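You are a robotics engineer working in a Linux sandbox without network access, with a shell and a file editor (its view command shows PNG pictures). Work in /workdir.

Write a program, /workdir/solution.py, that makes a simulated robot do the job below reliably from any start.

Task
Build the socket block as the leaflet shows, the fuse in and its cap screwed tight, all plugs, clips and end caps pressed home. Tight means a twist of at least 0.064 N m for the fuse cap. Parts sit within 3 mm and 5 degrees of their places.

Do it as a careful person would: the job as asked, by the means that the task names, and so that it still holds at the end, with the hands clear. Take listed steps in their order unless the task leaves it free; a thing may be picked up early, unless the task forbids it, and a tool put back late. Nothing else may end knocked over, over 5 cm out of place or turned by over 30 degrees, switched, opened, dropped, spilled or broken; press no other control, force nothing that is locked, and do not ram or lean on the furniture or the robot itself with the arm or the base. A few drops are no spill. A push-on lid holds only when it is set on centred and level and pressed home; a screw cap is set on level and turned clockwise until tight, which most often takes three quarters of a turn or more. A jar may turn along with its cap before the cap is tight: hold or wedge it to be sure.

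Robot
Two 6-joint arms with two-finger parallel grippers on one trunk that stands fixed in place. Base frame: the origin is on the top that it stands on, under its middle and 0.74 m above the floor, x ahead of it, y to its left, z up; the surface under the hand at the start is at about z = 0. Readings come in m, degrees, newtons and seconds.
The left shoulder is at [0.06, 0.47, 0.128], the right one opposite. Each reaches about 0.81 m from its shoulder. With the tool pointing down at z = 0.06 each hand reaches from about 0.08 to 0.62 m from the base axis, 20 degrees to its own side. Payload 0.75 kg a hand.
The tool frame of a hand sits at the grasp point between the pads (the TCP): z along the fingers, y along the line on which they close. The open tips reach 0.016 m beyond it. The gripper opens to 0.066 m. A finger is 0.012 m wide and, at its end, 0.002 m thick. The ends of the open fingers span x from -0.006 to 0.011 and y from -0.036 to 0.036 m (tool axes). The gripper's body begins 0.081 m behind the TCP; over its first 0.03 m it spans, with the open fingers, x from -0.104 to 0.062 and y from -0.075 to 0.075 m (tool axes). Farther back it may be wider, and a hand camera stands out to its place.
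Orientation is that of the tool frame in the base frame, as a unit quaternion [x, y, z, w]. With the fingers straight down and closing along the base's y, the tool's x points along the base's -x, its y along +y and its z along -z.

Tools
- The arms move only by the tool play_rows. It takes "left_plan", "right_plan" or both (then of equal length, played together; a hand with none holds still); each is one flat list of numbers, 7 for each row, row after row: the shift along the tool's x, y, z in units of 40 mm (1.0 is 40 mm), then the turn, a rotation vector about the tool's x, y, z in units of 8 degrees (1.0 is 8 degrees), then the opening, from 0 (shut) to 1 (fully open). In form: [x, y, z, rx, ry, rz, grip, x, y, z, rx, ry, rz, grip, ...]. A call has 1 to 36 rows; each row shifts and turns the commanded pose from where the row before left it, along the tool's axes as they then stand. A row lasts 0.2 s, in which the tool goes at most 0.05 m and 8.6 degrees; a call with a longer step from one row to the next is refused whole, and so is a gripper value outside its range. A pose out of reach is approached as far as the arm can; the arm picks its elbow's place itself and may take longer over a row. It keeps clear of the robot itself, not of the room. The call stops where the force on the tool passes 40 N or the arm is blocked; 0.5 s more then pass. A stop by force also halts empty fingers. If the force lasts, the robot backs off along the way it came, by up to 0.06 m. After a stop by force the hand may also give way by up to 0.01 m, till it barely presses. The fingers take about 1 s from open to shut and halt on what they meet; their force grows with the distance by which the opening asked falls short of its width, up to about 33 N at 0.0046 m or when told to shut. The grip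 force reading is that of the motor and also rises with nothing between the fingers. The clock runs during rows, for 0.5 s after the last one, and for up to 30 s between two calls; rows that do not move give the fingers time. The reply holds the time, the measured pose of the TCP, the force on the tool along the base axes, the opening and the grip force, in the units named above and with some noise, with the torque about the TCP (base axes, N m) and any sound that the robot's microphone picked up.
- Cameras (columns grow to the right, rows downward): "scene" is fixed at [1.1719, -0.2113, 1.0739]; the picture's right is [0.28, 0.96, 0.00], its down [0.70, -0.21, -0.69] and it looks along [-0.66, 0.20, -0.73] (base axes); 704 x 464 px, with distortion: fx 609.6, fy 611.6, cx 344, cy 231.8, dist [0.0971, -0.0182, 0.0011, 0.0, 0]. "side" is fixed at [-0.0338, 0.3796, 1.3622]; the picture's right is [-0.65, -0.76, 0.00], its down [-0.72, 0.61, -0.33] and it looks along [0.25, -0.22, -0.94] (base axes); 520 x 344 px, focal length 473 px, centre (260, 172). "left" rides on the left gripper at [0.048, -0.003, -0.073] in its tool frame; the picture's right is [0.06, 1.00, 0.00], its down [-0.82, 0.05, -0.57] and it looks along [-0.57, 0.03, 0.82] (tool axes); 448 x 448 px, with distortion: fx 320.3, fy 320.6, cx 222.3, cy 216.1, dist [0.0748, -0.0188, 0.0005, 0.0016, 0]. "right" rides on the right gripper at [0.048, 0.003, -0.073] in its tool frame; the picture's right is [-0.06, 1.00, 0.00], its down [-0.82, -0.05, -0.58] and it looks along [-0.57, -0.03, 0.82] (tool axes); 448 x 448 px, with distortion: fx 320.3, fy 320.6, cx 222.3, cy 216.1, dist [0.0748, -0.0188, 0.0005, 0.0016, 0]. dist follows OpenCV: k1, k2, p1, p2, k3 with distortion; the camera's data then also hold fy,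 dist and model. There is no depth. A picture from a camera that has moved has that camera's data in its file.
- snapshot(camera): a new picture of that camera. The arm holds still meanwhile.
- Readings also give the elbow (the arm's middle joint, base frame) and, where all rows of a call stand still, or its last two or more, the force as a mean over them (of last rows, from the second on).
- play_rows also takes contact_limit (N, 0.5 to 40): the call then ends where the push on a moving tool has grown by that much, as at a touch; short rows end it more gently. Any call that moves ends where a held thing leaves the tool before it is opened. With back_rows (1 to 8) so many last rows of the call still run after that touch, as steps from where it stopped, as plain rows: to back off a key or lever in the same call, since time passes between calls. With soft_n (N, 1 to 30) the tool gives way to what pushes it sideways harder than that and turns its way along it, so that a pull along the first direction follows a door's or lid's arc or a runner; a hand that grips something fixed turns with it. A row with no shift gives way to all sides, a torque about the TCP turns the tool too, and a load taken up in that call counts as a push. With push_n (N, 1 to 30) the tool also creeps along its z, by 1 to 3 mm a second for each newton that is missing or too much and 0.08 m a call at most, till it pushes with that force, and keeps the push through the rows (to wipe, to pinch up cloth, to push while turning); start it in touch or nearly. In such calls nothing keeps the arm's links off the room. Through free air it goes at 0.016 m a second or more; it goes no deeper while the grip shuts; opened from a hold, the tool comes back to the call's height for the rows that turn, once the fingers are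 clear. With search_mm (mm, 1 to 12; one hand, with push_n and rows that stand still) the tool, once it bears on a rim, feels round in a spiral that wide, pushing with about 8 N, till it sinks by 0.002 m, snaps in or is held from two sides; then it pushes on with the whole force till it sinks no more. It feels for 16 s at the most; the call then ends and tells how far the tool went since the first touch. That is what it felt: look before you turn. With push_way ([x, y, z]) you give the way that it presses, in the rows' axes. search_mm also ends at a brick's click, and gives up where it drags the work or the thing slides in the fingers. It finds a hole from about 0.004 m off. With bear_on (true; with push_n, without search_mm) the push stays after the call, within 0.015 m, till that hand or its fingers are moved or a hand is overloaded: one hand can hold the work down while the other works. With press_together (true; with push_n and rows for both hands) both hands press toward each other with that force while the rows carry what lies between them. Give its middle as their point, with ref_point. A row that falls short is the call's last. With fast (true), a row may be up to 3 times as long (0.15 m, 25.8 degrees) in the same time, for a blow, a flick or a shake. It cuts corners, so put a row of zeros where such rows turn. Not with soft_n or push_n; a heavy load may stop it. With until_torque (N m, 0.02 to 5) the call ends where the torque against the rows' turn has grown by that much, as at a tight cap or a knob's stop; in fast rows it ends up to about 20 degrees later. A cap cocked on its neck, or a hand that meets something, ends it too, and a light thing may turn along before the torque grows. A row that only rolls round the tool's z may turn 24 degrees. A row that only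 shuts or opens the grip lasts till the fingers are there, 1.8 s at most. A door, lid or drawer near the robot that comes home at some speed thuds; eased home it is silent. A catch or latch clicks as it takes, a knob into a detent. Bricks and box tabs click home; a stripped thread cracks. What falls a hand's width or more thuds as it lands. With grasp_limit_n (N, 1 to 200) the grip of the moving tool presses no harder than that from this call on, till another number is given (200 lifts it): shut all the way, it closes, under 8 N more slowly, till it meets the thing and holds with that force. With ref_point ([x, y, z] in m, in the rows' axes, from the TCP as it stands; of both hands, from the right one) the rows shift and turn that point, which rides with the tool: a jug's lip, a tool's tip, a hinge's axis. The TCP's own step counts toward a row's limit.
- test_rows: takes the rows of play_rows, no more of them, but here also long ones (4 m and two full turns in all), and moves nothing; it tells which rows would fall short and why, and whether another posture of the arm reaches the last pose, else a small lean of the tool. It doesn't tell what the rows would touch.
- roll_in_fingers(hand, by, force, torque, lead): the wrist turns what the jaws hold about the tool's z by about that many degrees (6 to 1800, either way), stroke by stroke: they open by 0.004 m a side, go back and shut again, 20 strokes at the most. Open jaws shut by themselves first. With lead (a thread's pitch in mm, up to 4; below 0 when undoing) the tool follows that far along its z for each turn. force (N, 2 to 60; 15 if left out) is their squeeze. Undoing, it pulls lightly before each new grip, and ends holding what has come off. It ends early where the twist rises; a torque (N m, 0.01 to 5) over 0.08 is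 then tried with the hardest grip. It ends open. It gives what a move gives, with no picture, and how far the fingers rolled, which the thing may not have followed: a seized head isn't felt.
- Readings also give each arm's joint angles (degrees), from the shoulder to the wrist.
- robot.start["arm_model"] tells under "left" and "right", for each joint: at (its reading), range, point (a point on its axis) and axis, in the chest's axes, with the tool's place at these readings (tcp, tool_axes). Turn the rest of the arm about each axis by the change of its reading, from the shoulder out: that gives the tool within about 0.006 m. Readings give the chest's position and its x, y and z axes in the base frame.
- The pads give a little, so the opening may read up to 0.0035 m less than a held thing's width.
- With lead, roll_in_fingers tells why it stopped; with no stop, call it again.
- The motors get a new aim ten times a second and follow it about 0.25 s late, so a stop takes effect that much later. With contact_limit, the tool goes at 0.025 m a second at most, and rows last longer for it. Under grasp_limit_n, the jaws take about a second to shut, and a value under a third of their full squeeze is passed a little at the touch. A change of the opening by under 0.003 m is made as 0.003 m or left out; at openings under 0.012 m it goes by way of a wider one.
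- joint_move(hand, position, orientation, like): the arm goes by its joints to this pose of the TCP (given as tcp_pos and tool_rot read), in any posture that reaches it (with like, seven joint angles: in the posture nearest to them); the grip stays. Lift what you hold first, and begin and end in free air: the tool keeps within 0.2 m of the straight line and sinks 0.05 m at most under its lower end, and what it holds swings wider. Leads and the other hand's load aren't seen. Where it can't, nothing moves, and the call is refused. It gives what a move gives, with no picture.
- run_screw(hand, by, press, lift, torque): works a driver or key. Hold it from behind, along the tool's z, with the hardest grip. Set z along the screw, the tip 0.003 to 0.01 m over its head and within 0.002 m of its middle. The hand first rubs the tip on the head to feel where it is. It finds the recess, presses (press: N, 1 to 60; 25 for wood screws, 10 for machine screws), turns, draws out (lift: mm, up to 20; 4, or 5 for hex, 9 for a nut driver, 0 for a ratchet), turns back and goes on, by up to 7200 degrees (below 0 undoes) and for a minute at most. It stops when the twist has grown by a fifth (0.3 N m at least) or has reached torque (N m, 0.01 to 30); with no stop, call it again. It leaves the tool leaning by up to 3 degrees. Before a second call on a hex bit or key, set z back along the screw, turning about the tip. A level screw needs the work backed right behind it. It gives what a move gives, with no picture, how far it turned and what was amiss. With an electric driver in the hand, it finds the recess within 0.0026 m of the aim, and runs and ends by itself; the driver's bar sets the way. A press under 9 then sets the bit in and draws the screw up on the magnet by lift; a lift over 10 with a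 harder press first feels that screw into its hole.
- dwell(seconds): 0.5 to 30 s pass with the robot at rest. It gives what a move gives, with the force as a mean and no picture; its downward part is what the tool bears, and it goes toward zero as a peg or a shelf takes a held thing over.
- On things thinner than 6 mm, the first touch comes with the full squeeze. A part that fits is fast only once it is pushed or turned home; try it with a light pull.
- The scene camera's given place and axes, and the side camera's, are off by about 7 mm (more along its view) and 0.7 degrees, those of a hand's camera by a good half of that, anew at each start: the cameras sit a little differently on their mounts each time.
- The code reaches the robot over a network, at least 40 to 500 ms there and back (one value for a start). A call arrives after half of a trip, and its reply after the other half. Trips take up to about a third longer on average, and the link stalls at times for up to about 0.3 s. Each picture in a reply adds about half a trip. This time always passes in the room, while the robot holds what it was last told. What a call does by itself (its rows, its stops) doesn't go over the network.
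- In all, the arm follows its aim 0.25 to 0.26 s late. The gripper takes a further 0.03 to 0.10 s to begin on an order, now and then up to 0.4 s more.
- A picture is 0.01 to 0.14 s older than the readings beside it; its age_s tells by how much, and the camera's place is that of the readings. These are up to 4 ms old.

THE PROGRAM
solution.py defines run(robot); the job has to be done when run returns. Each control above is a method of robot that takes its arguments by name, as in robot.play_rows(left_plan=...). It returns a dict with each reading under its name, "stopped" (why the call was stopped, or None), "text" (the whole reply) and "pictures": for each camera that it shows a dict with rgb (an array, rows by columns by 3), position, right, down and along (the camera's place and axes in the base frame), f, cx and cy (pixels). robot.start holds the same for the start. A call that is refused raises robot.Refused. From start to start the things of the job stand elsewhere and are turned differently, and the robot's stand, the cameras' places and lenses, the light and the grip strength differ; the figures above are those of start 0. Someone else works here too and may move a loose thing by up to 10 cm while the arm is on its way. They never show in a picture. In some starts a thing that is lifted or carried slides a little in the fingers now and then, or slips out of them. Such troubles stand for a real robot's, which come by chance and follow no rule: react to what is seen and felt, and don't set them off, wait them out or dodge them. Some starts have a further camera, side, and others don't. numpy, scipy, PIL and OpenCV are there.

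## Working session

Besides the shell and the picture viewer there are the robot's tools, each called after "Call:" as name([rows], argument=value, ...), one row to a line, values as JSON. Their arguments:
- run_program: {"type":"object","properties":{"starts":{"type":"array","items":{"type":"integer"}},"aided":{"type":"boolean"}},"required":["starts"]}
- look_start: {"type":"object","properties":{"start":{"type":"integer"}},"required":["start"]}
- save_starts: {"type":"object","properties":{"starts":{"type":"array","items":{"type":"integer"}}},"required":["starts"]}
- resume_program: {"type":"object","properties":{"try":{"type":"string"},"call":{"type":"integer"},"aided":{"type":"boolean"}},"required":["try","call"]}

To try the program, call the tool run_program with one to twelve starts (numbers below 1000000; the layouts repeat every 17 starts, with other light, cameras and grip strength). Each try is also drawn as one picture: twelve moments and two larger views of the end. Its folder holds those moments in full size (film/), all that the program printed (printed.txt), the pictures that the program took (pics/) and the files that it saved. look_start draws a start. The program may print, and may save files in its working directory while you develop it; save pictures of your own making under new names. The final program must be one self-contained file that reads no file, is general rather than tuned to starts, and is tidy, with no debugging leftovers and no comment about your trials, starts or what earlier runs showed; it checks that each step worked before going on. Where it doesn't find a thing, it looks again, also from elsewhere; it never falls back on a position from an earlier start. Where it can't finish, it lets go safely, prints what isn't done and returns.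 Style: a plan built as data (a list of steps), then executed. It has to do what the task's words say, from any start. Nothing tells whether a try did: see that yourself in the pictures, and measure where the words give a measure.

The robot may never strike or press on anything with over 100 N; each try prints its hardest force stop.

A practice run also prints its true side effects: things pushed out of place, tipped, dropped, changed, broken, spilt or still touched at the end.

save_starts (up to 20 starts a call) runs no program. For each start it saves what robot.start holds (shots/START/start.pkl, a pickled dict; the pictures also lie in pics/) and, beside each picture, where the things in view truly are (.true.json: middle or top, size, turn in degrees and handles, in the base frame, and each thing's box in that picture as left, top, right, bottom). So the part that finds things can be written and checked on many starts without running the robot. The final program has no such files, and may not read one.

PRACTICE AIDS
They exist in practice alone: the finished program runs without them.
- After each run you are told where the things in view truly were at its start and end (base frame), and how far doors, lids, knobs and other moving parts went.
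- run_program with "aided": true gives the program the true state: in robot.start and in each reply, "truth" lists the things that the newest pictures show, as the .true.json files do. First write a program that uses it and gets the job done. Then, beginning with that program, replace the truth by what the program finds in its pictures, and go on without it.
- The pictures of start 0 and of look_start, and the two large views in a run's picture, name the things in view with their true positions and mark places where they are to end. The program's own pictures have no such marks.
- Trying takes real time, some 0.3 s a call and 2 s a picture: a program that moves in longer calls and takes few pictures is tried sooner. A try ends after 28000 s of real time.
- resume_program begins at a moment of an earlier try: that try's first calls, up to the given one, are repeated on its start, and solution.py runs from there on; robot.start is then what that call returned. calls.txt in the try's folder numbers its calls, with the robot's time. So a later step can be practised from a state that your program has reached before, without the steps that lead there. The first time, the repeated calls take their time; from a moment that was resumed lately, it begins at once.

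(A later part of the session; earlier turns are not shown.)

```bash
cd /workdir && cat src/d_view.py src/e_calib.py
```

```text
# ---------------------------------------------------------------- pictures and fitting

class View:
    """One picture, its lens, and the best estimate of its camera's pose."""

    def __init__(self, picture):
        self.image = cv2.GaussianBlur(np.asarray(picture["rgb"]).astype(np.float32), (0, 0), 0.6)
        self.height, self.width = self.image.shape[:2]
        self.f = np.array([picture["f"], picture.get("fy", picture["f"])], float)
        self.centre = np.array([picture["cx"], picture["cy"]], float)
        self.dist = np.array(picture.get("dist", np.zeros(5)), float)
        u, _, vt = np.linalg.svd(np.c_[picture["right"], picture["down"], picture["along"]])
        self.read = pose(u @ vt, 1000 * np.array(picture["position"], float))
        self.pose = self.read
        self.free = np.zeros((self.height, self.width), np.uint8)
        self.free[3:-3, 3:-3] = 1
        self.cache, self.blockers = {}, []

    def project(self, points, camera=None):
        """Pixels and depths of points."""
        camera = self.pose if camera is None else camera
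        local = (points - camera[:3, 3]) @ camera[:3, :3]
        depth = np.maximum(local[..., 2], 1.0)
        x, y = local[..., 0] / depth, local[..., 1] / depth
        k1, k2, p1, p2 = self.dist[:4]
        r2 = np.minimum(x * x + y * y, 1.5)
        k = 1 + r2 * (k1 + k2 * r2)
        xy = np.clip(x * y, -1, 1)
        u = x * k + 2 * p1 * xy + p2 * (r2 + 2 * np.minimum(x * x, 1.5))
        v = y * k + 2 * p2 * xy + p1 * (r2 + 2 * np.minimum(y * y, 1.5))
        return np.stack([u, v], -1) * self.f + self.centre, depth

    def rays(self, pixels):
        K = np.array([[self.f[0], 0, self.centre[0]], [0, self.f[1], self.centre[1]], [0, 0, 1]])
        flat = cv2.undistortPoints(np.asarray(pixels, float).reshape(-1, 1, 2), K, self.dist)[:, 0]
        return np.c_[flat, np.ones(len(flat))] @ self.pose[:3, :3].T

    def at_height(self, pixels, z):
        d = self.rays(pixels)
        return self.pose[:3, 3] + d * ((z - self.pose[2, 3]) / np.minimum(d[:, 2], -1e-3))[:, None]

    def shows(self, pixels):
        """Which pixels lie in the picture and clear of the fingers."""
        u = np.clip(np.round(pixels[..., 0]), 0, self.width - 1).astype(int)
        v = np.clip(np.round(pixels[..., 1]), 0, self.height - 1).astype(int)
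        return self.free[v, u] > 0

    def mask_fingers(self, mount, width):
        outline = np.array([(8, 0, 16), (8, 2, 16), (13.6, 14, -12), (15, 80, -12), (-40, 80, -50), (-27.5, 7, -55), (-1.9, 0, 16)])
        for side in (-1, 1):
            points = (outline + (0, width / 2, 0)) * (1, side, 1)
            dense = np.concatenate([np.linspace(a, b, 8) for a, b in zip(points, np.roll(points, -1, 0))])
            polygon = np.round(self.project(dense, mount)[0]).astype(np.int32)
            cv2.fillPoly(self.free, [polygon], 0)
            cv2.polylines(self.free, [polygon], True, 0, 7)

    def sample(self, pixels, image=None):
        pixels = np.asarray(pixels, np.float32)
        flat = pixels.reshape(-1, 2)
        rows = -(-len(flat) // 512)
        padded = np.zeros((rows * 512, 2), np.float32)
        padded[:len(flat)] = flat
        out = cv2.remap(self.image if image is None else image, padded.reshape(rows, 512, 2), None,
                        cv2.INTER_LINEAR, borderMode=cv2.BORDER_REPLICATE)
        return out.reshape(rows * 512, -1)[:len(flat)].reshape(pixels.shape[:-1] + out.shape[2:])


class Trace:
    """The edge points of one body that a view should show, and the picture's edges that go with them."""

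    def __init__(self, view, camera, shape, T, blockers=()):
        eye = camera[:3, 3]
        local, weight, outward = shape.facing(apply(inv(T), eye))
        points = apply(T, local)
        pixels, depth = view.project(points, camera)
        keep = np.flatnonzero((weight > 0) & (depth > 20) & view.shows(pixels))
        keep = keep[~hidden(points[keep], eye, [(shape, T), *blockers, *view.blockers])]
        along = view.project(points[keep] + 0.1 * shape.t[keep] @ T[:3, :3].T, camera)[0] - pixels[keep]
        size = np.linalg.norm(along, axis=1) * 10 * shape.length[keep]
        self.view, self.index, self.local, self.pixels = view, keep, local[keep], pixels[keep]
        self.along = unit(along)
        self.normal = self.along[:, ::-1] * (1, -1)
        self.weight = weight[keep] * np.minimum(size / 5, 1.5)
        outer = view.project(points[keep] + 0.1 * outward[keep] @ T[:3, :3].T, camera)[0] - self.pixels
        self.outline = outward[keep].any(1)
        self.normal[(outer * self.normal).sum(1) < 0] *= -1
        self.offset = self.strength = np.zeros(len(keep))

    def search(self, span):
        """Finds the likeliest edge within span pixels along each point's normal."""
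        if not len(self.index):
            return self
        steps = np.arange(-span - 2, span + 3, dtype=float)
        line = self.pixels[:, None, :] + steps[None, :, None] * self.normal[:, None, :]
        taps = line[:, :, None, :] + np.array([-1.6, 0, 1.6])[:, None] * self.along[:, None, None, :]
        profile = self.view.sample(taps).mean(2)
        slope = np.linalg.norm(profile[:, 2:] - profile[:, :-2], axis=2)
        contrast = slope / (profile[:, 1:-1].mean(2) + 60) * self.view.shows(line[:, 1:-1])
        mid, before, after = slope[:, 1:-1], slope[:, :-2], slope[:, 2:]
        peak = (mid >= before) & (mid > after) & (contrast[:, 1:-1] > 0.03)
        merit = np.minimum(contrast[:, 1:-1], 0.3) ** 0.6 * np.exp(-0.5 * (steps[2:-2] / (0.6 * span)) ** 2) * peak
        rows, best = np.arange(len(merit)), merit.argmax(1)
        a, b, c = before[rows, best], mid[rows, best], after[rows, best]
        self.offset = steps[2:-2][best] + np.clip(0.5 * (a - c) / np.minimum(a - 2 * b + c, -1e-6), -0.5, 0.5)
        self.strength = np.clip(contrast[rows, best + 1] / 0.12, 0, 1) * peak[rows, best]
        return self

    def equations(self, camera, T):
        """Misses in pixels, and their change with a step of the body and with one of the camera."""
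        points = apply(T, self.local)
        pixels, depth = self.view.project(points, camera)
        miss = ((pixels - self.pixels) * self.normal).sum(1) - self.offset
        flat = (pixels - self.view.centre) / self.view.f
        g = np.c_[self.normal, -(self.normal * flat).sum(1)] * (self.view.f[0] / depth)[:, None] @ camera[:3, :3].T
        by_body = np.c_[g, np.radians(np.cross(points - T[:3, 3], g))]
        by_camera = -np.c_[g, np.radians(np.cross(points - camera[:3, 3], g))]
        return miss, by_body, by_camera

    def support(self, tolerance=1.2):
        """The length of edge that the picture confirms, in points of weight one."""
        return float((self.weight * np.minimum(1, 2 * self.strength) * np.exp(-0.5 * (self.offset / tolerance) ** 2)).sum())


def spread(*sigmas):
    return np.diag(np.square(np.array(sigmas, float)))


def carried(cov, source, target):
    """The covariance of a step about the point source, as one about the point target."""
    M = np.eye(6)
    M[:3, 3:] = np.radians(np.cross(np.eye(3), target - source)).T
    return M @ cov @ M.T


class Node:
    """A pose that a fit may change: it starts at its prior, and without a covariance it is fixed."""

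    def __init__(self, T, cov=None, prior=None):
        self.T, self.cov = T, cov
        self.prior = T if prior is None else prior
        self.info = None if cov is None else np.linalg.inv(cov)
        self.support = self.expected = 0.0

    @property
    def share(self):
        return self.support / max(self.expected, 1.0)


def fit(terms, spans=(8, 5, 3, 2), blockers=()):
    """Lays the edges of bodies on those in pictures. A term is (view, camera node, shape, body node)."""
    nodes = list({id(n): n for term in terms for n in (term[1], term[3]) if n.info is not None}.values())
    slot = {id(n): slice(6 * i, 6 * i + 6) for i, n in enumerate(nodes)}
    H = np.eye(6 * len(nodes))
    for span in (*spans, None):
        traces = []
        for view, camera, shape, body in terms:
            others = [(s, b.T) for v, _, s, b in terms if v is view and s is not shape]
            traces.append(Trace(view, camera.T, shape, body.T, [*others, *blockers]).search(span or 3))
        for scale in (0.7, 0.4, 0.3) if span and nodes else ():
            H, b = np.zeros_like(H), np.zeros(len(H))
            for node in nodes:
                s = slot[id(node)]
                H[s, s] += node.info
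                b[s] += node.info @ gap(node.prior, node.T)
            for trace, (_, camera, _, body) in zip(traces, terms):
                miss, by_body, by_camera = trace.equations(camera.T, body.T)
                w = trace.weight * trace.strength / (1 + (miss / (scale * span)) ** 2) ** 2 / (0.6 + 0.1 * span * span)
                moving = [(slot[id(n)], J) for n, J in ((body, by_body), (camera, by_camera)) if id(n) in slot]
                for s, J in moving:
                    b[s] -= J.T @ (w * miss)
                    for s2, J2 in moving:
                        H[s, s2] += (J.T * w) @ J2
            step = np.linalg.solve(H, b)
            for node in nodes:
                node.T = moved(node.T, step[slot[id(node)]])
    cov = np.linalg.inv(H)
    for node in {id(n): n for term in terms for n in (term[1], term[3])}.values():
        mine = [t for t, term in zip(traces, terms) if node is term[1] or node is term[3]]
        node.support, node.expected = sum(t.support() for t in mine), sum(t.weight.sum() for t in mine)
        if id(node) in slot:
            node.cov = cov[slot[id(node)], slot[id(node)]]
    return traces


def edge_maps(view):
    """Edge contrast of the picture in eight directions, widened for a coarse search."""
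    if "edges" not in view.cache:
        image = cv2.GaussianBlur(view.image, (0, 0), 0.8)
        gx, gy = cv2.Sobel(image, -1, 1, 0) / 4, cv2.Sobel(image, -1, 0, 1) / 4
        xx, xy, yy = (gx * gx).sum(2), (gx * gy).sum(2), (gy * gy).sum(2)
        contrast = np.minimum(np.sqrt(xx + yy) / (image.mean(2) + 60), 0.2) / 0.2
        direction = np.arctan2(2 * xy, xx - yy)
        maps = []
        for k in range(8):
            layer = contrast * np.maximum(np.cos(direction - k * np.pi / 4), 0) ** 3 * view.free
            layer = cv2.GaussianBlur(cv2.dilate(layer.astype(np.float32), np.ones((3, 3))), (0, 0), 1.2)
            maps.append(layer - 0.7 * cv2.blur(layer, (25, 25)))
        view.cache["edges"] = np.array(maps) * view.free
    return view.cache["edges"]


def best_shifts(view, traces, radius, count=1):
    """The shifts in pixels that best lay the traces on the picture's edges, as (merit, shift)."""
    pixels, normal, weight = (np.concatenate([getattr(t, k) for t in traces]) for k in ("pixels", "normal", "weight"))
    if weight.sum() < 5:
        return []
    maps = np.pad(edge_maps(view), ((0, 0), (radius, radius), (radius, radius)))
    layer = np.round(np.arctan2(normal[:, 1], normal[:, 0]) * 8 / np.pi).astype(int) % 8
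    total = np.zeros((2 * radius + 1, 2 * radius + 1), np.float32)
    for (u, v), k, w in zip(np.round(pixels).astype(int), layer, weight):
        total += w * maps[k, v:v + 2 * radius + 1, u:u + 2 * radius + 1]
    out = []
    for _ in range(count):
        v, u = np.unravel_index(total.argmax(), total.shape)
        out.append((float(total[v, u] / weight.sum()), np.array([u - radius, v - radius], float)))
        cv2.circle(total, (int(u), int(v)), 6, -1e3, -1)
    return out


def find_camera(view, camera, cov, bodies, blockers=()):
    """The camera's pose from fixed bodies, searched widely round a guess."""
    guesses = []
    for roll, lift in itertools.product((-5, -2.5, 0, 2.5, 5), (-12, 0, 12)):
        trial = shift(z=lift) @ camera @ turn(EZ, roll)
        traces = [Trace(view, trial, s, T, [b for b in [*bodies, *blockers] if b[0] is not s]) for s, T in bodies]
        for merit, (du, dv) in best_shifts(view, traces, 60, 2):
            guesses.append((merit, trial @ pose(rotv(np.degrees([dv, -du, 0]) / (1.15 * view.f[0])))))
    best = Node(camera, cov)
    for _, guess in sorted(guesses, key=lambda g: -g[0])[:5]:
        node = Node(guess, cov, camera)
        fit([(view, node, s, Node(T)) for s, T in bodies], (10, 7, 5, 3), blockers)
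        if node.support > best.support:
            best = node
    return best


# ---------------------------------------------------------------- calibration

class Trouble(Exception):
    """A step did not go as planned."""


class Calibration:
    """A Kalman filter for the gap between what the arms read and where the cameras see them.

    Each arm has joint offsets, the give of its joints under load, a step of its tool and a step of its base.
    """
    SIGMAS = np.array([2.5] * 6 + [0, 0.1, 0.1, 0.3, 0.3, 0] + [1, 1, 1, 0.4, 0.4, 0.4] + [1.5, 1.5, 1.5, 0.3, 0.3, 0.3])
    NOISE = spread(0.25, 0.25, 0.25, 0.07, 0.07, 0.07)

    def __init__(self, base):
        self.base = base
        self.state = np.zeros((2, len(self.SIGMAS)))
        self.forget()

    def forget(self):
        """Keeps the estimate as a first guess, but no longer trusts it."""
        self.cov = np.diag(np.tile(self.SIGMAS, 2) ** 2)
        self.loosen(12, 1.0, 1.0)

    def loosen(self, slide, twist, height=0.0):
        """Allows for a move of the board."""
        n = len(self.SIGMAS)
        common = np.zeros((2 * n, 6))
        common[n - 6:n] = common[-6:] = np.eye(6)
        self.cov += common @ spread(slide, slide, height, 0, 0, twist) @ common.T

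    def frames(self, x):
        return pose(rotv(x[21:]), x[18:21]) @ self.base, pose(rotv(x[15:18]), x[12:15])

    def place(self, arm, q, x=None):
        """Where the tool truly is at these joint readings."""
        x = self.state[arm.index] if x is None else x
        base, tool = self.frames(x)
        return base @ arm.chain.forward(q + x[:6] + x[6:12] * arm.chain.loads(q))[0] @ tool

    def solve(self, arm, T):
        """The joint readings at which the tool truly is at T."""
        x = self.state[arm.index]
        base, tool = self.frames(x)
        q = arm.chain.inverse(inv(base) @ T @ inv(tool)) - x[:6]
        return q - x[6:12] * arm.chain.loads(q - x[6:12] * arm.chain.loads(q))

    def camera(self, arm, q):
        """The camera's expected pose as a node, and how that changes with the state."""
        x = self.state[arm.index]
        T = self.place(arm, q) @ arm.mount
        H = np.zeros((6,) + self.state.shape)
        for k, step in enumerate(0.01 * np.eye(len(x))):
            H[:, arm.index, k] = 100 * gap(self.place(arm, q, x + step) @ arm.mount, T)
        H = H.reshape(6, -1)
        return Node(T, H @ self.cov @ H.T + self.NOISE), H

    def learn(self, node, H):
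        """Takes in a camera's node after it was fitted to its picture."""
        gain = self.cov @ H.T @ node.info
        self.state += (gain @ gap(node.T, node.prior)).reshape(self.state.shape)
        self.cov -= gain @ (inv(node.info) - node.cov) @ gain.T


def finger_edges(side):
    edges = Shape(1.0)
    outline = [(13.6, 14 * side, -12), (8, 2 * side, 16)], [(8, 0, 16), (-1.9, 0, 16)], [(-1.9, 0, 16), (-20.3, 5.05 * side, -35)]
    for a, b in outline:
        edges.edge(a, b, EX - EZ)
    return edges.done()


def find_mount(view, given, width):
    """The hand camera's true place on its gripper, from the outline of the open fingers."""
    fingers = [(finger_edges(side), Node(shift(0, side * width / 2))) for side in (-1, 1)]
    cov = spread(4, 3, 5, 0.25, 0.25, 0.25)
    dark = copy.copy(view)
    lit = np.repeat(view.image.max(2)[:, :, None] > 82, 3, 2)
    dark.image = cv2.GaussianBlur(200 * lit.astype(np.float32), (0, 0), 1.0)
    tries = [Node(shift(*offset) @ given, cov, given) for offset in itertools.product((-4, 0, 4), repeat=3)]
    for node in tries:
        fit([(dark, node, *finger) for finger in fingers], (20, 14, 10, 7, 4))
    node = Node(max(tries, key=lambda n: n.support).T, cov, given)
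    fit([(view, node, *finger) for finger in fingers], (4, 3, 2, 2))
    return node


def find_base(view):
    """The base frame's pose in the board's frame, from the scene camera's picture."""
    guesses = []
    for x, y, yaw in itertools.product(range(250, 400, 45), range(-120, 200, 40), (-6, -3, 0, 3, 6)):
        camera = inv(shift(x, y) @ turn(EZ, yaw)) @ view.read
        traces = [Trace(view, camera, shape, np.eye(4)) for shape in (BOARD, RAIL)]
        for merit, offset in best_shifts(view, traces, 16):
            view.pose = camera
            middle = view.project(np.zeros((1, 3)))[0]
            guesses.append((merit, shift(*-view.at_height(middle + offset, 0)[0]) @ camera))
    tries = []
    for _, camera in sorted(guesses, key=lambda g: -g[0])[:8]:
        cov = carried(spread(20, 20, 1, 0.1, 0.1, 3), np.zeros(3), camera[:3, 3]) + spread(8, 8, 8, 0.7, 0.7, 0.7)
        tries.append(Node(camera, cov))
        fit([(view, tries[-1], shape, Node(np.eye(4))) for shape in (BOARD, RAIL)], (8, 6, 4, 3, 2))
    view.pose = max(tries, key=lambda n: n.support).T
    board = view.read @ inv(view.pose)
    x, y, _ = board[:3, 3]
    return inv(shift(x, y) @ turn(EZ, heading(board[:3, 0])))
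```

```bash
cd /workdir && cat src/f_arm.py src/h_cell.py
```

```text
# ---------------------------------------------------------------- one arm

OPEN = 66.0


def read_pose(reply, hand):
    return pose(Rotation.from_quat(reply[hand + "_tool_rot"]).as_matrix(), 1000 * np.array(reply[hand + "_tcp_pos"], float))


class Arm:
    """Drives one arm in joint space, against the play that friction gives each joint."""
    PLAY = np.array([0.12, 0.7, 0.4, 0.13, 0.2, 0.13])
    PLAY_PER_LOAD = np.array([0, 0.05, 0, 0, 0, 0])
    SAG, SAG_PER_LOAD = np.array([0, 1.0, 0, 0, 0, 0]), np.array([0, -0.22, 0, 0, 0, 0])
    STIFFNESS = np.array([0.75, 4.6, 3.96, 0.175, 0.65, 0.18])

    def __init__(self, robot, hand, calibration):
        start = robot.start
        self.robot, self.hand, self.calibration = robot, hand, calibration
        self.index, self.side = HANDS.index(hand), 1 if hand == "left" else -1
        self.chain = Chain(start["arm_model"][hand], pose(np.array(start["chest axes"], float).T,
                                                          1000 * np.array(start["chest position"], float)))
        self.limits = self.chain.limits + (6, -6)
        self.limits[2, 0], self.limits[4, 0] = 14, 14
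        self.sounds, self.partner = "", None
        self.note(start)
        self.command, self.opening = self.reading, OPEN
        self.centre, self.slack = np.zeros(6), self.PLAY
        view = View(start["pictures"][hand])
        self.given_mount = inv(self.reading) @ view.read
        self.mount = find_mount(view, self.given_mount, self.width).T
        self.held = None
        self.parked = False

    def take(self, reply):
        self.note(reply)
        self.partner.note(reply)

    def note(self, reply):
        self.reply = reply
        self.sounds += str(reply.get("heard") or "")
        self.reading = read_pose(reply, self.hand)
        self.q = self.chain.inverse(self.reading)
        self.width = 1000 * reply[self.hand + "_width"]

    @property
    def tool(self):
        return self.place(self.q)

    @property
    def load(self):
        """The pose of the part in the hand."""
        return self.tool @ inv(self.held.grasp)

    def place(self, q):
        return self.calibration.place(self, q)

    def solve(self, T):
        """The joint readings for a true pose of the tool; NaN where the arm cannot take it."""
        q = self.calibration.solve(self, T)
        inside = ((q > self.limits[:, 0]) & (q < self.limits[:, 1])).all(-1)
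        return np.where(inside[..., None], q, np.nan)

    def offset(self, q, way):
        """How far the joints' aim must lie from q for them to get there going this way."""
        loads = self.chain.loads(q)
        return self.centre + self.SAG + self.SAG_PER_LOAD * loads + way * (self.slack + self.PLAY_PER_LOAD * np.abs(loads))

    def send(self, commands, **options):
        """Plays commanded poses, one row each; returns why the robot stopped, or None."""
        rows, poses, last = [], [], self.command
        for T in commands:
            step = gap(T, last)
            count = max(1, int(np.ceil(max(norm(step[:3]) / 48, norm(step[3:]) / 8.3))))
            for goal in [moved(last, step * (k + 1) / count) for k in range(count)]:
                local = inv(last) @ goal
                rows.append([*local[:3, 3] / 40, *logv(local) / 8, self.opening / OPEN])
                poses.append(goal)
                last = goal
        for k in range(0, len(rows), 36):
            plan = [float(v) for row in rows[k:k + 36] for v in row]
            self.take(self.robot.play_rows(**{self.hand + "_plan": plan}, **options))
            self.command = self.reading if self.reply["stopped"] else poses[k:k + 36][-1]
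            if self.reply["stopped"]:
                return self.reply["stopped"]
        return None

    def follow(self, path, still=0, force=None):
        """Takes the joints along a path, pressing with a force in newtons if one is given.

        After a move through free air the joints' offsets are measured anew.
        """
        commands, anchor = [], self.q
        for q in path:
            anchor = np.clip(anchor, q - 0.12, q + 0.12)
            way = (q - anchor) / 0.12
            lead = self.offset(q, way) + (0 if force is None else self.lead(q, force))
            commands.append(self.chain.forward(q + lead)[0])
        self.parked = False
        stopped = self.send(commands + commands[-1:] * still)
        note(way=way, force=force, goal=path[-1])
        if force is None and not stopped:
            error = np.clip(path[-1] - self.q, -1, 1)
            self.centre = np.clip(0.95 * self.centre + 0.6 * error, -1.3, 1.3)
            self.slack = np.clip(self.slack + 0.06 * way * error, 0.5 * self.PLAY, 2 * self.PLAY)
        return stopped

    def lead(self, q, force):
        """How far the joints' aim must lie ahead of them for the tool to press with this force."""
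        local = self.calibration.base[:3, :3].T @ force
        return np.degrees(self.chain.jacobian(q)[:3].T @ local) / 1000 / self.STIFFNESS

    def grip(self, opening, **options):
        self.opening = float(np.clip(opening, 12.5, OPEN)) if opening else 0.0
        self.send([self.command], **options)

    def spaced(self, stops, pace=40.0, twist=8.0):
        """Joint angles along straight joint moves through the stops, at most pace apart."""
        path = []
        for a, b in zip(stops, stops[1:]):
            T = self.chain.forward(np.linspace(a, b, 7))[0]
            steps = np.array([gap(B, A) for A, B in zip(T, T[1:])])
            count = 6 * max(np.linalg.norm(steps[:, :3], axis=1).max() / pace, np.linalg.norm(steps[:, 3:], axis=1).max() / twist)
            path += list(np.linspace(a, b, int(count) + 2)[1:])

    def line(self, T, pace=10.0, start=None):
        """Joint angles along a straight move of the tool."""
        start = self.tool if start is None else start
        step = gap(T, start)
        count = int(max(norm(step[:3]) / pace, norm(step[3:]) / 5)) + 1
        path = self.calibration.solve(self, np.array([moved(start, step * (k + 1) / count) for k in range(count)]))
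        if np.isnan(path).any():
            raise Trouble(f"the {self.hand} arm cannot reach that far")
        return path

    def settle(self, T, tolerance=0.6, tries=5, slack=(1, 1, 1)):
        """Brings the tool onto T by small corrections; slack widens the tolerance along each axis."""
        for k in range(tries):
            error = gap(T, self.tool)
            if max(norm(error[:3] / slack), 0.5 * norm(error[3:])) < tolerance * (1 + 0.15 * k):
                break
            self.follow(self.line(T, 40))

    def solids(self, q=None):
        """The gripper and the forearm as obstacles."""
        q = self.q if q is None else q
        T = self.place(q)
        base = self.calibration.frames(self.calibration.state[self.index])[0]
        points = apply(base, self.chain.forward(q)[1])
        out = [solid.at(T) for solid in make_gripper(round(self.width))]
        for a, b in ((points[1], points[2]), (points[2], points[4])):
            out.append(Solid(corners((-45, -45, -40), (45, 45, norm(b - a) + 30))).at(pose(axes(b - a, np.cross(EZ, b - a)), a)))
        return out

    def snap(self):
        """A picture from the hand camera, with the fingers masked, and the joint readings that go with it."""
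        view = View(self.robot.snapshot(camera=self.hand)["pictures"][self.hand])
        view.blockers = [] if self.partner.parked else [(Hand(self.partner.width), self.partner.tool)]
        view.arm, view.q, view.opening = self, self.chain.inverse(view.read @ inv(self.given_mount)), self.width
        view.mask_fingers(self.mount, self.width)
        self.q = view.q
        return view


# ---------------------------------------------------------------- the work cell: seeing and moving

# Where the left camera looks (x, y) and which way it faces; the right one mirrors that.
SURVEY = ((180, 420, 150), (120, 180, 120), (-120, 180, 90), (0, 180, 60), (-60, 300, 0), (-120, 90, 0), (0, 420, -60),
          (180, 420, -90), (-120, 420, -90), (60, 150, -90), (120, 300, -180))


@functools.lru_cache(maxsize=None)
def gripper_skin(width, sweep=0.0):
    """Points on the gripper, and the room that each needs beyond the fingertips'."""
    solids = make_gripper(width, sweep)
    spacings = (4, 13, 4, 13, 22, 18, 40)
    skins = [solid.skin(spacing) for solid, spacing in zip(solids, spacings)]
    return np.concatenate(skins), np.concatenate([np.full(len(s), min(0.4 * (d - 4), 7)) for s, d in zip(skins, spacings)])


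class Part:
    """One part of the kit: T is its pose where it rests, grasp the tool's pose in its frame while it is held."""

    def __init__(self, name):
        self.name, self.kind = name, KINDS[name]
        self.T = self.grasp = self.last = None
        self.placed, self.sure, self.failures = False, False, []

    @property
    def body(self):
        return self.kind.shape, self.T

    def solids(self, T=None):
        return [solid.at(self.T if T is None else T) for solid in self.kind.shape.solids]


class Cell:
    """Both arms, and what is known of the table."""

    def __init__(self, robot):
        self.robot = robot
        self.calibration = Calibration(find_base(View(robot.start["pictures"]["scene"])))
        self.arms = [Arm(robot, hand, self.calibration) for hand in HANDS]
        self.arms[0].partner, self.arms[1].partner = self.arms[::-1]
        self.rail = Node(np.eye(4), spread(0.7, 0.7, 0.05, 0.02, 0.02, 0.25))
        self.parts = []
        self.white = dict.fromkeys(HANDS)
        self.clutter = make_surroundings() + [solid.at(self.calibration.base) for solid in make_robot_feet()]

    def resting(self, but=()):
        return [part for part in self.parts if part.T is not None and part not in but]

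    def obstacles(self, arm=None, but=()):
        """All that stands on the table, and the other arm if one is named."""
        solids = BOARD.solids + [solid.at(self.rail.T) for solid in RAIL.solids] + self.clutter
        return sum((part.solids() for part in self.resting(but)), solids + (arm.partner.solids() if arm else []))

    def bodies(self, but=()):
        """The parts, at rest or in a hand, as (shape, pose)."""
        held = [(arm.held.kind.shape, arm.load) for arm in self.arms if arm.held is not None and arm.held not in but]
        return [part.body for part in self.resting(but)] + held

    def room(self, arm, path, solids):
        """The clearance of the hand and its load at each of the joint angles."""
        points, pad = gripper_skin(round(max(arm.width, arm.opening)))
        if arm.held is not None:
            load = apply(inv(arm.held.grasp), arm.held.kind.skin)
            points, pad = np.r_[points, load], np.r_[pad, np.zeros(len(load))]
        return (clearance(apply(arm.place(path), points), solids) - pad).min(-1)

    def route(self, arm, goal):
        """Stops of a free way from the arm's joints to the goal's, or None."""
        solids = self.obstacles(arm)
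        ends = np.array([arm.q, goal])
        tools = arm.place(ends)
        wanted = np.minimum(self.room(arm, ends, solids) - 1, 14)
        options = [[]]
        for lift in (25, 60, 110, 170):
            height = tools[:, 2, 3].max() + lift
            a, b = (arm.solve(shift(z=height - T[2, 3]) @ T) for T in tools)
            options += [[a], [b], [a, b]]
        rest = self.rest(arm)
        backs = [arm.solve(T @ shift(z=-60)) for T in tools]
        options += [[backs[0]], [backs[1]], backs, [rest], [backs[0], rest], [rest, backs[1]], [backs[0], rest, backs[1]]]
        for vias in options:
            stops = [arm.q, *vias, goal]
            if not np.isnan(stops).any():
                path = arm.spaced(stops, 16, 7)
                away = np.linalg.norm(arm.place(path)[:, None, :3, 3] - tools[:, :3, 3], axis=2)
                if (self.room(arm, path, solids) > np.minimum((wanted + 0.15 * away).min(1), 14)).all():
                    return stops
        return None

    def travel(self, arm, goal, still=1):
        stops = self.route(arm, goal)
        if stops is None:
            raise Trouble(f"no free way for the {arm.hand} arm")
        if arm.follow(arm.spaced(stops), still):
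            raise Trouble(f"the {arm.hand} arm met something")

    def rest(self, arm):
        return np.array([-22.0 * arm.side, -88, 80, 0, 98, 0])

    def park(self, arm):
        if not arm.parked:
            self.travel(arm, self.rest(arm), 0)
            arm.parked = True

    def register(self, view, guess=None, wide=False):
        """Fits the picture's camera to the board and the rail, from what the readings lead one to expect."""
        node, H = self.calibration.camera(view.arm, view.q)
        blockers = self.bodies()
        if wide:
            guess = find_camera(view, node.T, node.cov, [(BOARD, np.eye(4)), (RAIL, self.rail.T)], blockers).T
        node.T = node.T if guess is None else guess
        rail = Node(self.rail.T, spread(0.5, 0.5, 0.05, 0.02, 0.02, 0.2))
        fit([(view, node, BOARD, Node(np.eye(4))), (view, node, RAIL, rail)], (6, 4, 3, 2), blockers)
        error = gap(node.T, node.prior)
        node.surprise = float(np.sqrt(error @ node.info @ error))
        node.trusted = node.support > 25 and node.share > 0.45 and node.surprise < 6
        return node, H

    def locate(self, view, guess=None):
        """Sets the picture's camera pose, and learns from it."""
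        node, H = self.register(view)
        if guess is not None:
            node = max(node, self.register(view, guess)[0], key=lambda n: n.support * n.trusted)
        if node.trusted:
            self.calibration.learn(node, H)
        view.node, view.pose = node, node.T if node.trusted else node.prior
        return view

    def develop(self, view):
        self.white[view.arm.hand] = paint(view, self.rail.T, self.clutter, self.white[view.arm.hand])
        return view

    def calibrate(self, views):
        """Finds the arms' errors from pictures of which no camera pose is known yet, the clearest first."""
        found = [(view, self.register(view, wide=True)[0]) for view in views]
        found.sort(key=lambda pair: -pair[1].share * min(pair[1].support, 300))
        for view, node in found:
            self.locate(view, node.T)
        for _ in range(2):
            self.calibration.forget()
            for view, _ in found:
                self.locate(view, view.pose)

    def sights(self, arm, point, distance, leans):
        """Joint angles that show the point above the fingertips, with the ways that the camera faces and the tool's leans."""
        ray = apply(arm.mount, distance * unit(np.array([0, -0.28, 1])))
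        bearings, leans = np.array(list(itertools.product(range(-180, 180, 10), leans))).T
        T = np.tile(np.eye(4), (len(leans), 1, 1))
        T[:, :3, :3] = spins(2, bearings) @ spins(1, -leans) @ DOWN
        T[:, :3, 3] = point - T[:, :3, :3] @ ray
        q = arm.solve(T)
        reached = ~np.isnan(q).any(1)
        return q[reached], bearings[reached], leans[reached]

    def look_from(self, arm, choices):
        """A picture from the first of these joint angles that is free."""
        solids = self.obstacles(arm)
        for q in choices:
            if self.room(arm, q, solids) > 14 and self.route(arm, q) is not None:
                self.travel(arm, q, 2)
                return arm.snap()
        raise Trouble(f"the {arm.hand} camera finds no place to look from")

    def look(self, arm, point, distance, bearing, lean=0):
        q, bearings, leans = self.sights(arm, np.asarray(point, float), distance, (0, 15, -15, 30))
        return self.look_from(arm, q[np.argsort(np.abs(wrap(bearings - bearing)) + 3 * np.abs(leans - lean))])

    def see(self, arm, point, distance, bearing):
        return self.develop(self.locate(self.look(arm, point, distance, bearing)))

    def survey(self):
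        """Pictures of the whole table from both hands."""
        views = []
        for arm in self.arms:
            self.park(arm.partner)
            views += [self.look(arm, (x, y * arm.side, BOARD_TOP), 340, bearing * arm.side, -15) for x, y, bearing in SURVEY]
            self.park(arm)
        self.calibrate(views)
        return [self.develop(view) for view in views]

    def find_all(self, parts, views):
        for part in parts:
            found = search(part.kind, views, self.bodies())
            part.T = found.T if found and found.quality > 1.3 else None
        for part in parts:
            if part.T is not None:
                known = self.bodies([part])
                evidences = clearest([Evidence(view, part.kind.colour, known) for view in views], part.T[:3, 3], norm(part.kind.half), 8)
                part.T = identify(part.kind, part.T, evidences, [*known, (BOARD, np.eye(4))]).T
```

```bash
cd /workdir && cat src/i_grasp.py
```

```text
# ---------------------------------------------------------------- grasps and regrasps

TIP, PAD_MIDDLE = 16.0, 3.0
NARROW = 2.5


def room_of(tools, widths, sweep, solids, table=True):
    """The clearance of the gripper at each of the poses."""
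    out = np.empty(len(tools))
    for width in np.unique(widths):
        points, pad = gripper_skin(float(width), min(sweep, (OPEN - width) / 2))
        chosen = widths == width
        out[chosen] = (clearance(apply(tools[chosen], points), solids, 12, table) - pad).min(-1)
    return out


@functools.lru_cache(maxsize=None)
def grasps_of(kind):
    """The ways to hold a kind of part: the tool's poses in its frame, the widths, and the costs."""
    rows = []
    for k in kind.jaws:
        i, j = (k + 1) % 3, (k + 2) % 3
        middle, width = kind.span(k)
        for angle, flip in itertools.product(range(0, 360, 15), (1, -1)):
            along = np.cos(np.radians(angle)) * np.eye(3)[i] + np.sin(np.radians(angle)) * np.eye(3)[j]
            R = axes(along, flip * np.eye(3)[k])
            length, breadth = (1 / np.abs(R[:, n] / kind.half).max() for n in (2, 0))
            square = angle % 90 == 0
            depths = {length + 3, length + 6} if k == 2 else {min(d, max(2 * length - 3.5, length + 2)) for d in (10, 17, 25)}
            for depth, aside in itertools.product(depths, (0, breadth - 5.5, 5.5 - breadth) if square and breadth > 8.5 and k < 2 else (0,)):
                place = middle + (depth - length - TIP) * along + (aside - PAD_MIDDLE) * R[:, 0]
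                cost = 0.1 * max(0, 17 - depth) + 0.04 * abs(aside) + 0.2 * (not square) + 0.15 * max(0, width / 2 - 25) + (k == 2)
                rows += [(turn(EZ, spin) @ pose(R, place), width, cost) for spin in (range(0, 180, 30) if kind.is_round else (0,))]
    T, width, cost = (np.array(column) for column in zip(*rows))
    keep = room_of(T, width + 1.2, 0.0, kind.shape.solids, False) > 0.3
    return T[keep], width[keep], cost[keep]


def pinched(kind, grasp):
    """The nearest grasp in which the part lies flat and in the middle between the fingers."""
    P = inv(grasp)
    if kind.is_round:
        P = P @ turn(EZ, heading(P[1, :3]))
    k = np.abs(P[1, :3]).argmax()
    normal = P[:3, k] * np.sign(P[1, k])
    R, middle = rotv(unit(np.cross(normal, EY)) * angle_between(normal, EY)) @ P[:3, :3], kind.span(k)[0]
    return inv(pose(R, apply(P, middle) * (1, 0, 1) - R @ middle))


def width_of(kind, grasp):
    return kind.span(np.abs(grasp[:3, 1]).argmax())[1]


def posture_cost(q):
    """Grows towards the stretched arm, the straight wrist and the ends of the rolls; infinite out of reach."""
    cost = (np.maximum(35 - q[..., 2], 0) / 20) ** 2 + (np.maximum(40 - q[..., 4], 0) / 20) ** 2
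    return np.nan_to_num(cost + (q[..., 3] / 110) ** 2 + (q[..., 5] / 200) ** 4, nan=np.inf)


@functools.lru_cache(maxsize=None)
def meeting_places():
    turns = Rotation.random(2500, random_state=0).as_matrix()
    return np.array([pose(R, (260 + 40 * (k % 3), 50 * (k // 3 % 3 - 1), 190 + 50 * (k // 9 % 2))) for k, R in enumerate(turns)])


def meeting(cell, holder, grasp, approach):
    """A pose in the air for a held part at which the other arm can take these poses in the part's frame."""
    places, other = cell.calibration.base @ meeting_places(), holder.partner
    own, others = holder.solve(places @ grasp), [other.solve(places @ T) for T in approach]
    cost = posture_cost(own) + posture_cost(holder.solve(places @ grasp @ shift(z=-50))) + sum(posture_cost(q) for q in others)
    solids = cell.obstacles()
    for k in np.argsort(cost)[:25]:
        if np.isfinite(cost[k]) and all(np.abs(q[k] - others[0][k]).max() < 60 for q in others):
            tools = places[k] @ np.array([grasp, *approach])
            links = holder.solids(own[k])[-2:]
            if (room_of(tools, np.full(len(tools), OPEN), 0.0, solids) > 4.9).all() and \
                    (room_of(tools[1:], np.full(len(approach), OPEN), 0.0, links) > 4.9).all():
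                return places[k]
    return None


class Planner:
    """Finds the cheapest chain of grasps that takes a part from where it is to one of the goal poses.

    A station is a pose at which a hand takes or leaves the part. A hold is an arm and a grasp. Stations and
    hand-overs start with hopeful costs and are checked for collisions only once a chain uses them.
    """
    RELAY, HANDOVER = 3.0, 4.0

    def __init__(self, cell, part, goals, lean, later=None):
        self.cell, self.part, self.later = cell, part, later
        self.T, self.width, self.cost = grasps_of(part.kind)
        self.holder = next((arm for arm in cell.arms if arm.held is part), None)
        if self.holder:
            self.T, self.cost = np.r_[self.T, [part.grasp]], np.r_[self.cost, 0]
            self.width = np.r_[self.width, width_of(part.kind, part.grasp)]
        for failed in part.failures:
            self.cost = self.cost + 1.5 * (np.linalg.norm(self.T[:, :3, 1:3] - failed[:3, 1:3], axis=(1, 2)) < 0.2)
        self.solids = cell.obstacles(but=[part])
        relays = self.relays()
        self.stations = np.array([*goals, *relays] + ([] if self.holder else [part.T]))
        self.goals, self.rests = slice(len(goals)), slice(len(goals), len(goals) + len(relays))
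        self.costs = np.array([self.hope(T, lean if k < len(goals) else 60) for k, T in enumerate(self.stations)])
        self.checked = np.zeros(len(self.stations), bool)
        facing = self.T[:, :3, 2] @ self.T[:, :3, 2].T
        self.passes = np.where(facing < 0.3, self.HANDOVER + 0.8 * facing ** 2 + self.cost[:, None] + self.cost, np.inf)
        self.passes = np.array([self.passes, self.passes], np.float32)
        self.compared = np.zeros(len(self.T), bool)

    def relays(self):
        """Poses on the table between the arms in which the part lies still."""
        kind, base = self.part.kind, self.cell.calibration.base
        ups = [EZ] if kind.stands else [EZ, -EZ] if kind.is_round else [EX, -EX, EY, -EY, -EZ]
        found = []
        for up, (x, level), aside in itertools.product(ups, ((-74, BOARD_TOP), (-155, 0)), (0, -45, 45)):
            height = np.abs(up) @ kind.half
            if height < 1.9 * np.sort(kind.half * (1 - np.abs(up)))[1]:
                poses = np.array([pose(rot(EZ, yaw) @ axes(up, (1, 1, 1) if kind.is_round else np.roll(up, 1)).T,
                                       (x, base[1, 3] + aside, level + height)) for yaw in range(0, 1 if kind.is_round else 360, 30)])
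                room = clearance(apply(poses, kind.skin), self.solids[1:], table=False).min(-1)
                if not (aside and any(norm(T[:3, 3] - (x, base[1, 3], level + height)) < 1 for T in found)):
                    found += list(poses[room > 4])
        return found

    def hope(self, T, lean):
        """The cost of each hold at a station if nothing is in the way; lean is the tool's tilt that costs 2."""
        tools = T @ self.T
        tilt = np.degrees(np.arccos(np.clip(-tools[:, 2, 2], -1, 1)))
        hull = np.concatenate([solid.points for solid in make_gripper(20.0)])
        open_ = np.flatnonzero((tilt < 62) & (apply(tools, hull)[..., 2].min(1) > 0.5))
        costs = np.full((2, len(tools)), np.inf, np.float32)
        tools = tools[open_]
        for arm in self.cell.arms:
            q = arm.solve(np.array([tools, shift(z=self.part.kind.tip + 25) @ tools, tools @ shift(z=-35)]))
            jump = np.where(np.abs(q - q[0]).max((0, 2)) < 45, 0, np.inf)
            costs[arm.index, open_] = posture_cost(q).max(0) + jump + self.cost[open_] + 2 * (tilt[open_] / lean) ** 2
        return costs

    def check(self, k):
        open_ = np.flatnonzero(np.isfinite(self.costs[k]).any(0))
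        room = room_of(self.stations[k] @ self.T[open_], self.width[open_], NARROW, self.solids)
        if self.later is not None and k < self.goals.stop:
            room = np.minimum(room, room_of(self.later @ self.T[open_], self.width[open_], NARROW, self.solids) - 3.5)
        self.costs[k][:, open_] += np.where(room > 0.3, 0.8 * np.maximum(3 - room, 0), np.inf)
        self.checked[k] = True

    def compare(self, g):
        """Checks which grasps leave room for the fingers of this one."""
        open_ = np.flatnonzero(np.isfinite(self.passes[:, g]).any(0) & ~self.compared)
        if len(open_):
            hand = make_gripper(self.width[g], min(NARROW + 1, (OPEN - self.width[g]) / 2))
            room = room_of(inv(self.T[g]) @ self.T[open_], self.width[open_], NARROW + 1, hand, False)
            extra = np.where(room > 1.2, 0.6 * np.maximum(4 - room, 0), np.inf)
            self.passes[:, g, open_] += extra
            self.passes[:, open_, g] += extra
        self.compared[g] = True

    def chain(self):
        """The cheapest chain at the costs known so far: its cost, and its moves as (what, arm, grasp, station or grasp)."""
        levels, rests = [self.costs[self.goals].min(0)], self.costs[self.rests]
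        for _ in range(3):
            onward = (rests + levels[-1]).min((1, 2), initial=np.inf)
            by_table = (rests + onward[:, None, None]).min(0, initial=np.inf) + self.RELAY
            levels.append(np.minimum.reduce([levels[-1], by_table, (self.passes + levels[-1][::-1, None, :]).min(2)]))
        if self.holder:
            a, g = self.holder.index, len(self.T) - 1
            total, moves = levels[-1][a, g], []
        else:
            a, g = np.unravel_index((self.costs[-1] + levels[-1]).argmin(), levels[-1].shape)
            total, moves = self.costs[-1, a, g] + levels[-1][a, g], [("pick", a, g, len(self.stations) - 1)]
        for n in (2, 1, 0):
            if np.isfinite(total) and levels[n + 1][a, g] < levels[n][a, g]:
                passing = self.passes[a, g] + levels[n][1 - a]
                if passing.min() <= levels[n + 1][a, g]:
                    moves.append(("pass", a, g, passing.argmin()))
                    a, g = 1 - a, passing.argmin()
                else:
                    r = self.rests.start + (rests[:, a, g] + (rests + levels[n]).min((1, 2))).argmin()
                    moves.append(("put", a, g, r))
                    a, g = np.unravel_index((self.costs[r] + levels[n]).argmin(), levels[n].shape)
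                    moves.append(("pick", a, g, r))
        return total, moves + [("fit", a, g, self.costs[self.goals, a, g].argmin())]

    def direct(self):
        """The cost, the arm and the grasp of the best single hold from where the part rests to the first goal."""
        for k in (0, len(self.stations) - 1):
            self.check(k)
        costs = self.costs[0] + self.costs[-1]
        a, g = np.unravel_index(costs.argmin(), costs.shape)
        return costs[a, g], self.cell.arms[a], self.T[g]

    def plan(self):
        """The cost and the moves, each as (what, arm, the grasp taken or kept, the part's pose); no moves if none works."""
        if not self.holder:
            self.check(len(self.stations) - 1)
        for _ in range(600):
            total, moves = self.chain()
            if not np.isfinite(total):
                break
            stations = {k for what, _, _, k in moves if what != "pass" and not self.checked[k]}
            pairs = [(g, k) for what, _, g, k in moves if what == "pass" and not (self.compared[g] or self.compared[k])]
            for k in stations:
                self.check(k)
            for g, k in pairs:
                self.compare(g if moves[0][2] == g else k)
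            if stations or pairs:
                continue
            out = []
            for what, a, g, k in moves:
                arm = self.cell.arms[a]
                place = meeting(self.cell, arm, self.T[g], [self.T[k], self.T[k] @ shift(z=-60)]) if what == "pass" else self.stations[k]
                if place is None:
                    self.passes[a, g, k] = np.inf
                    break
                out.append((what, arm, self.T[k if what == "pass" else g], place))
            else:
                return total, out
        return np.inf, []
```

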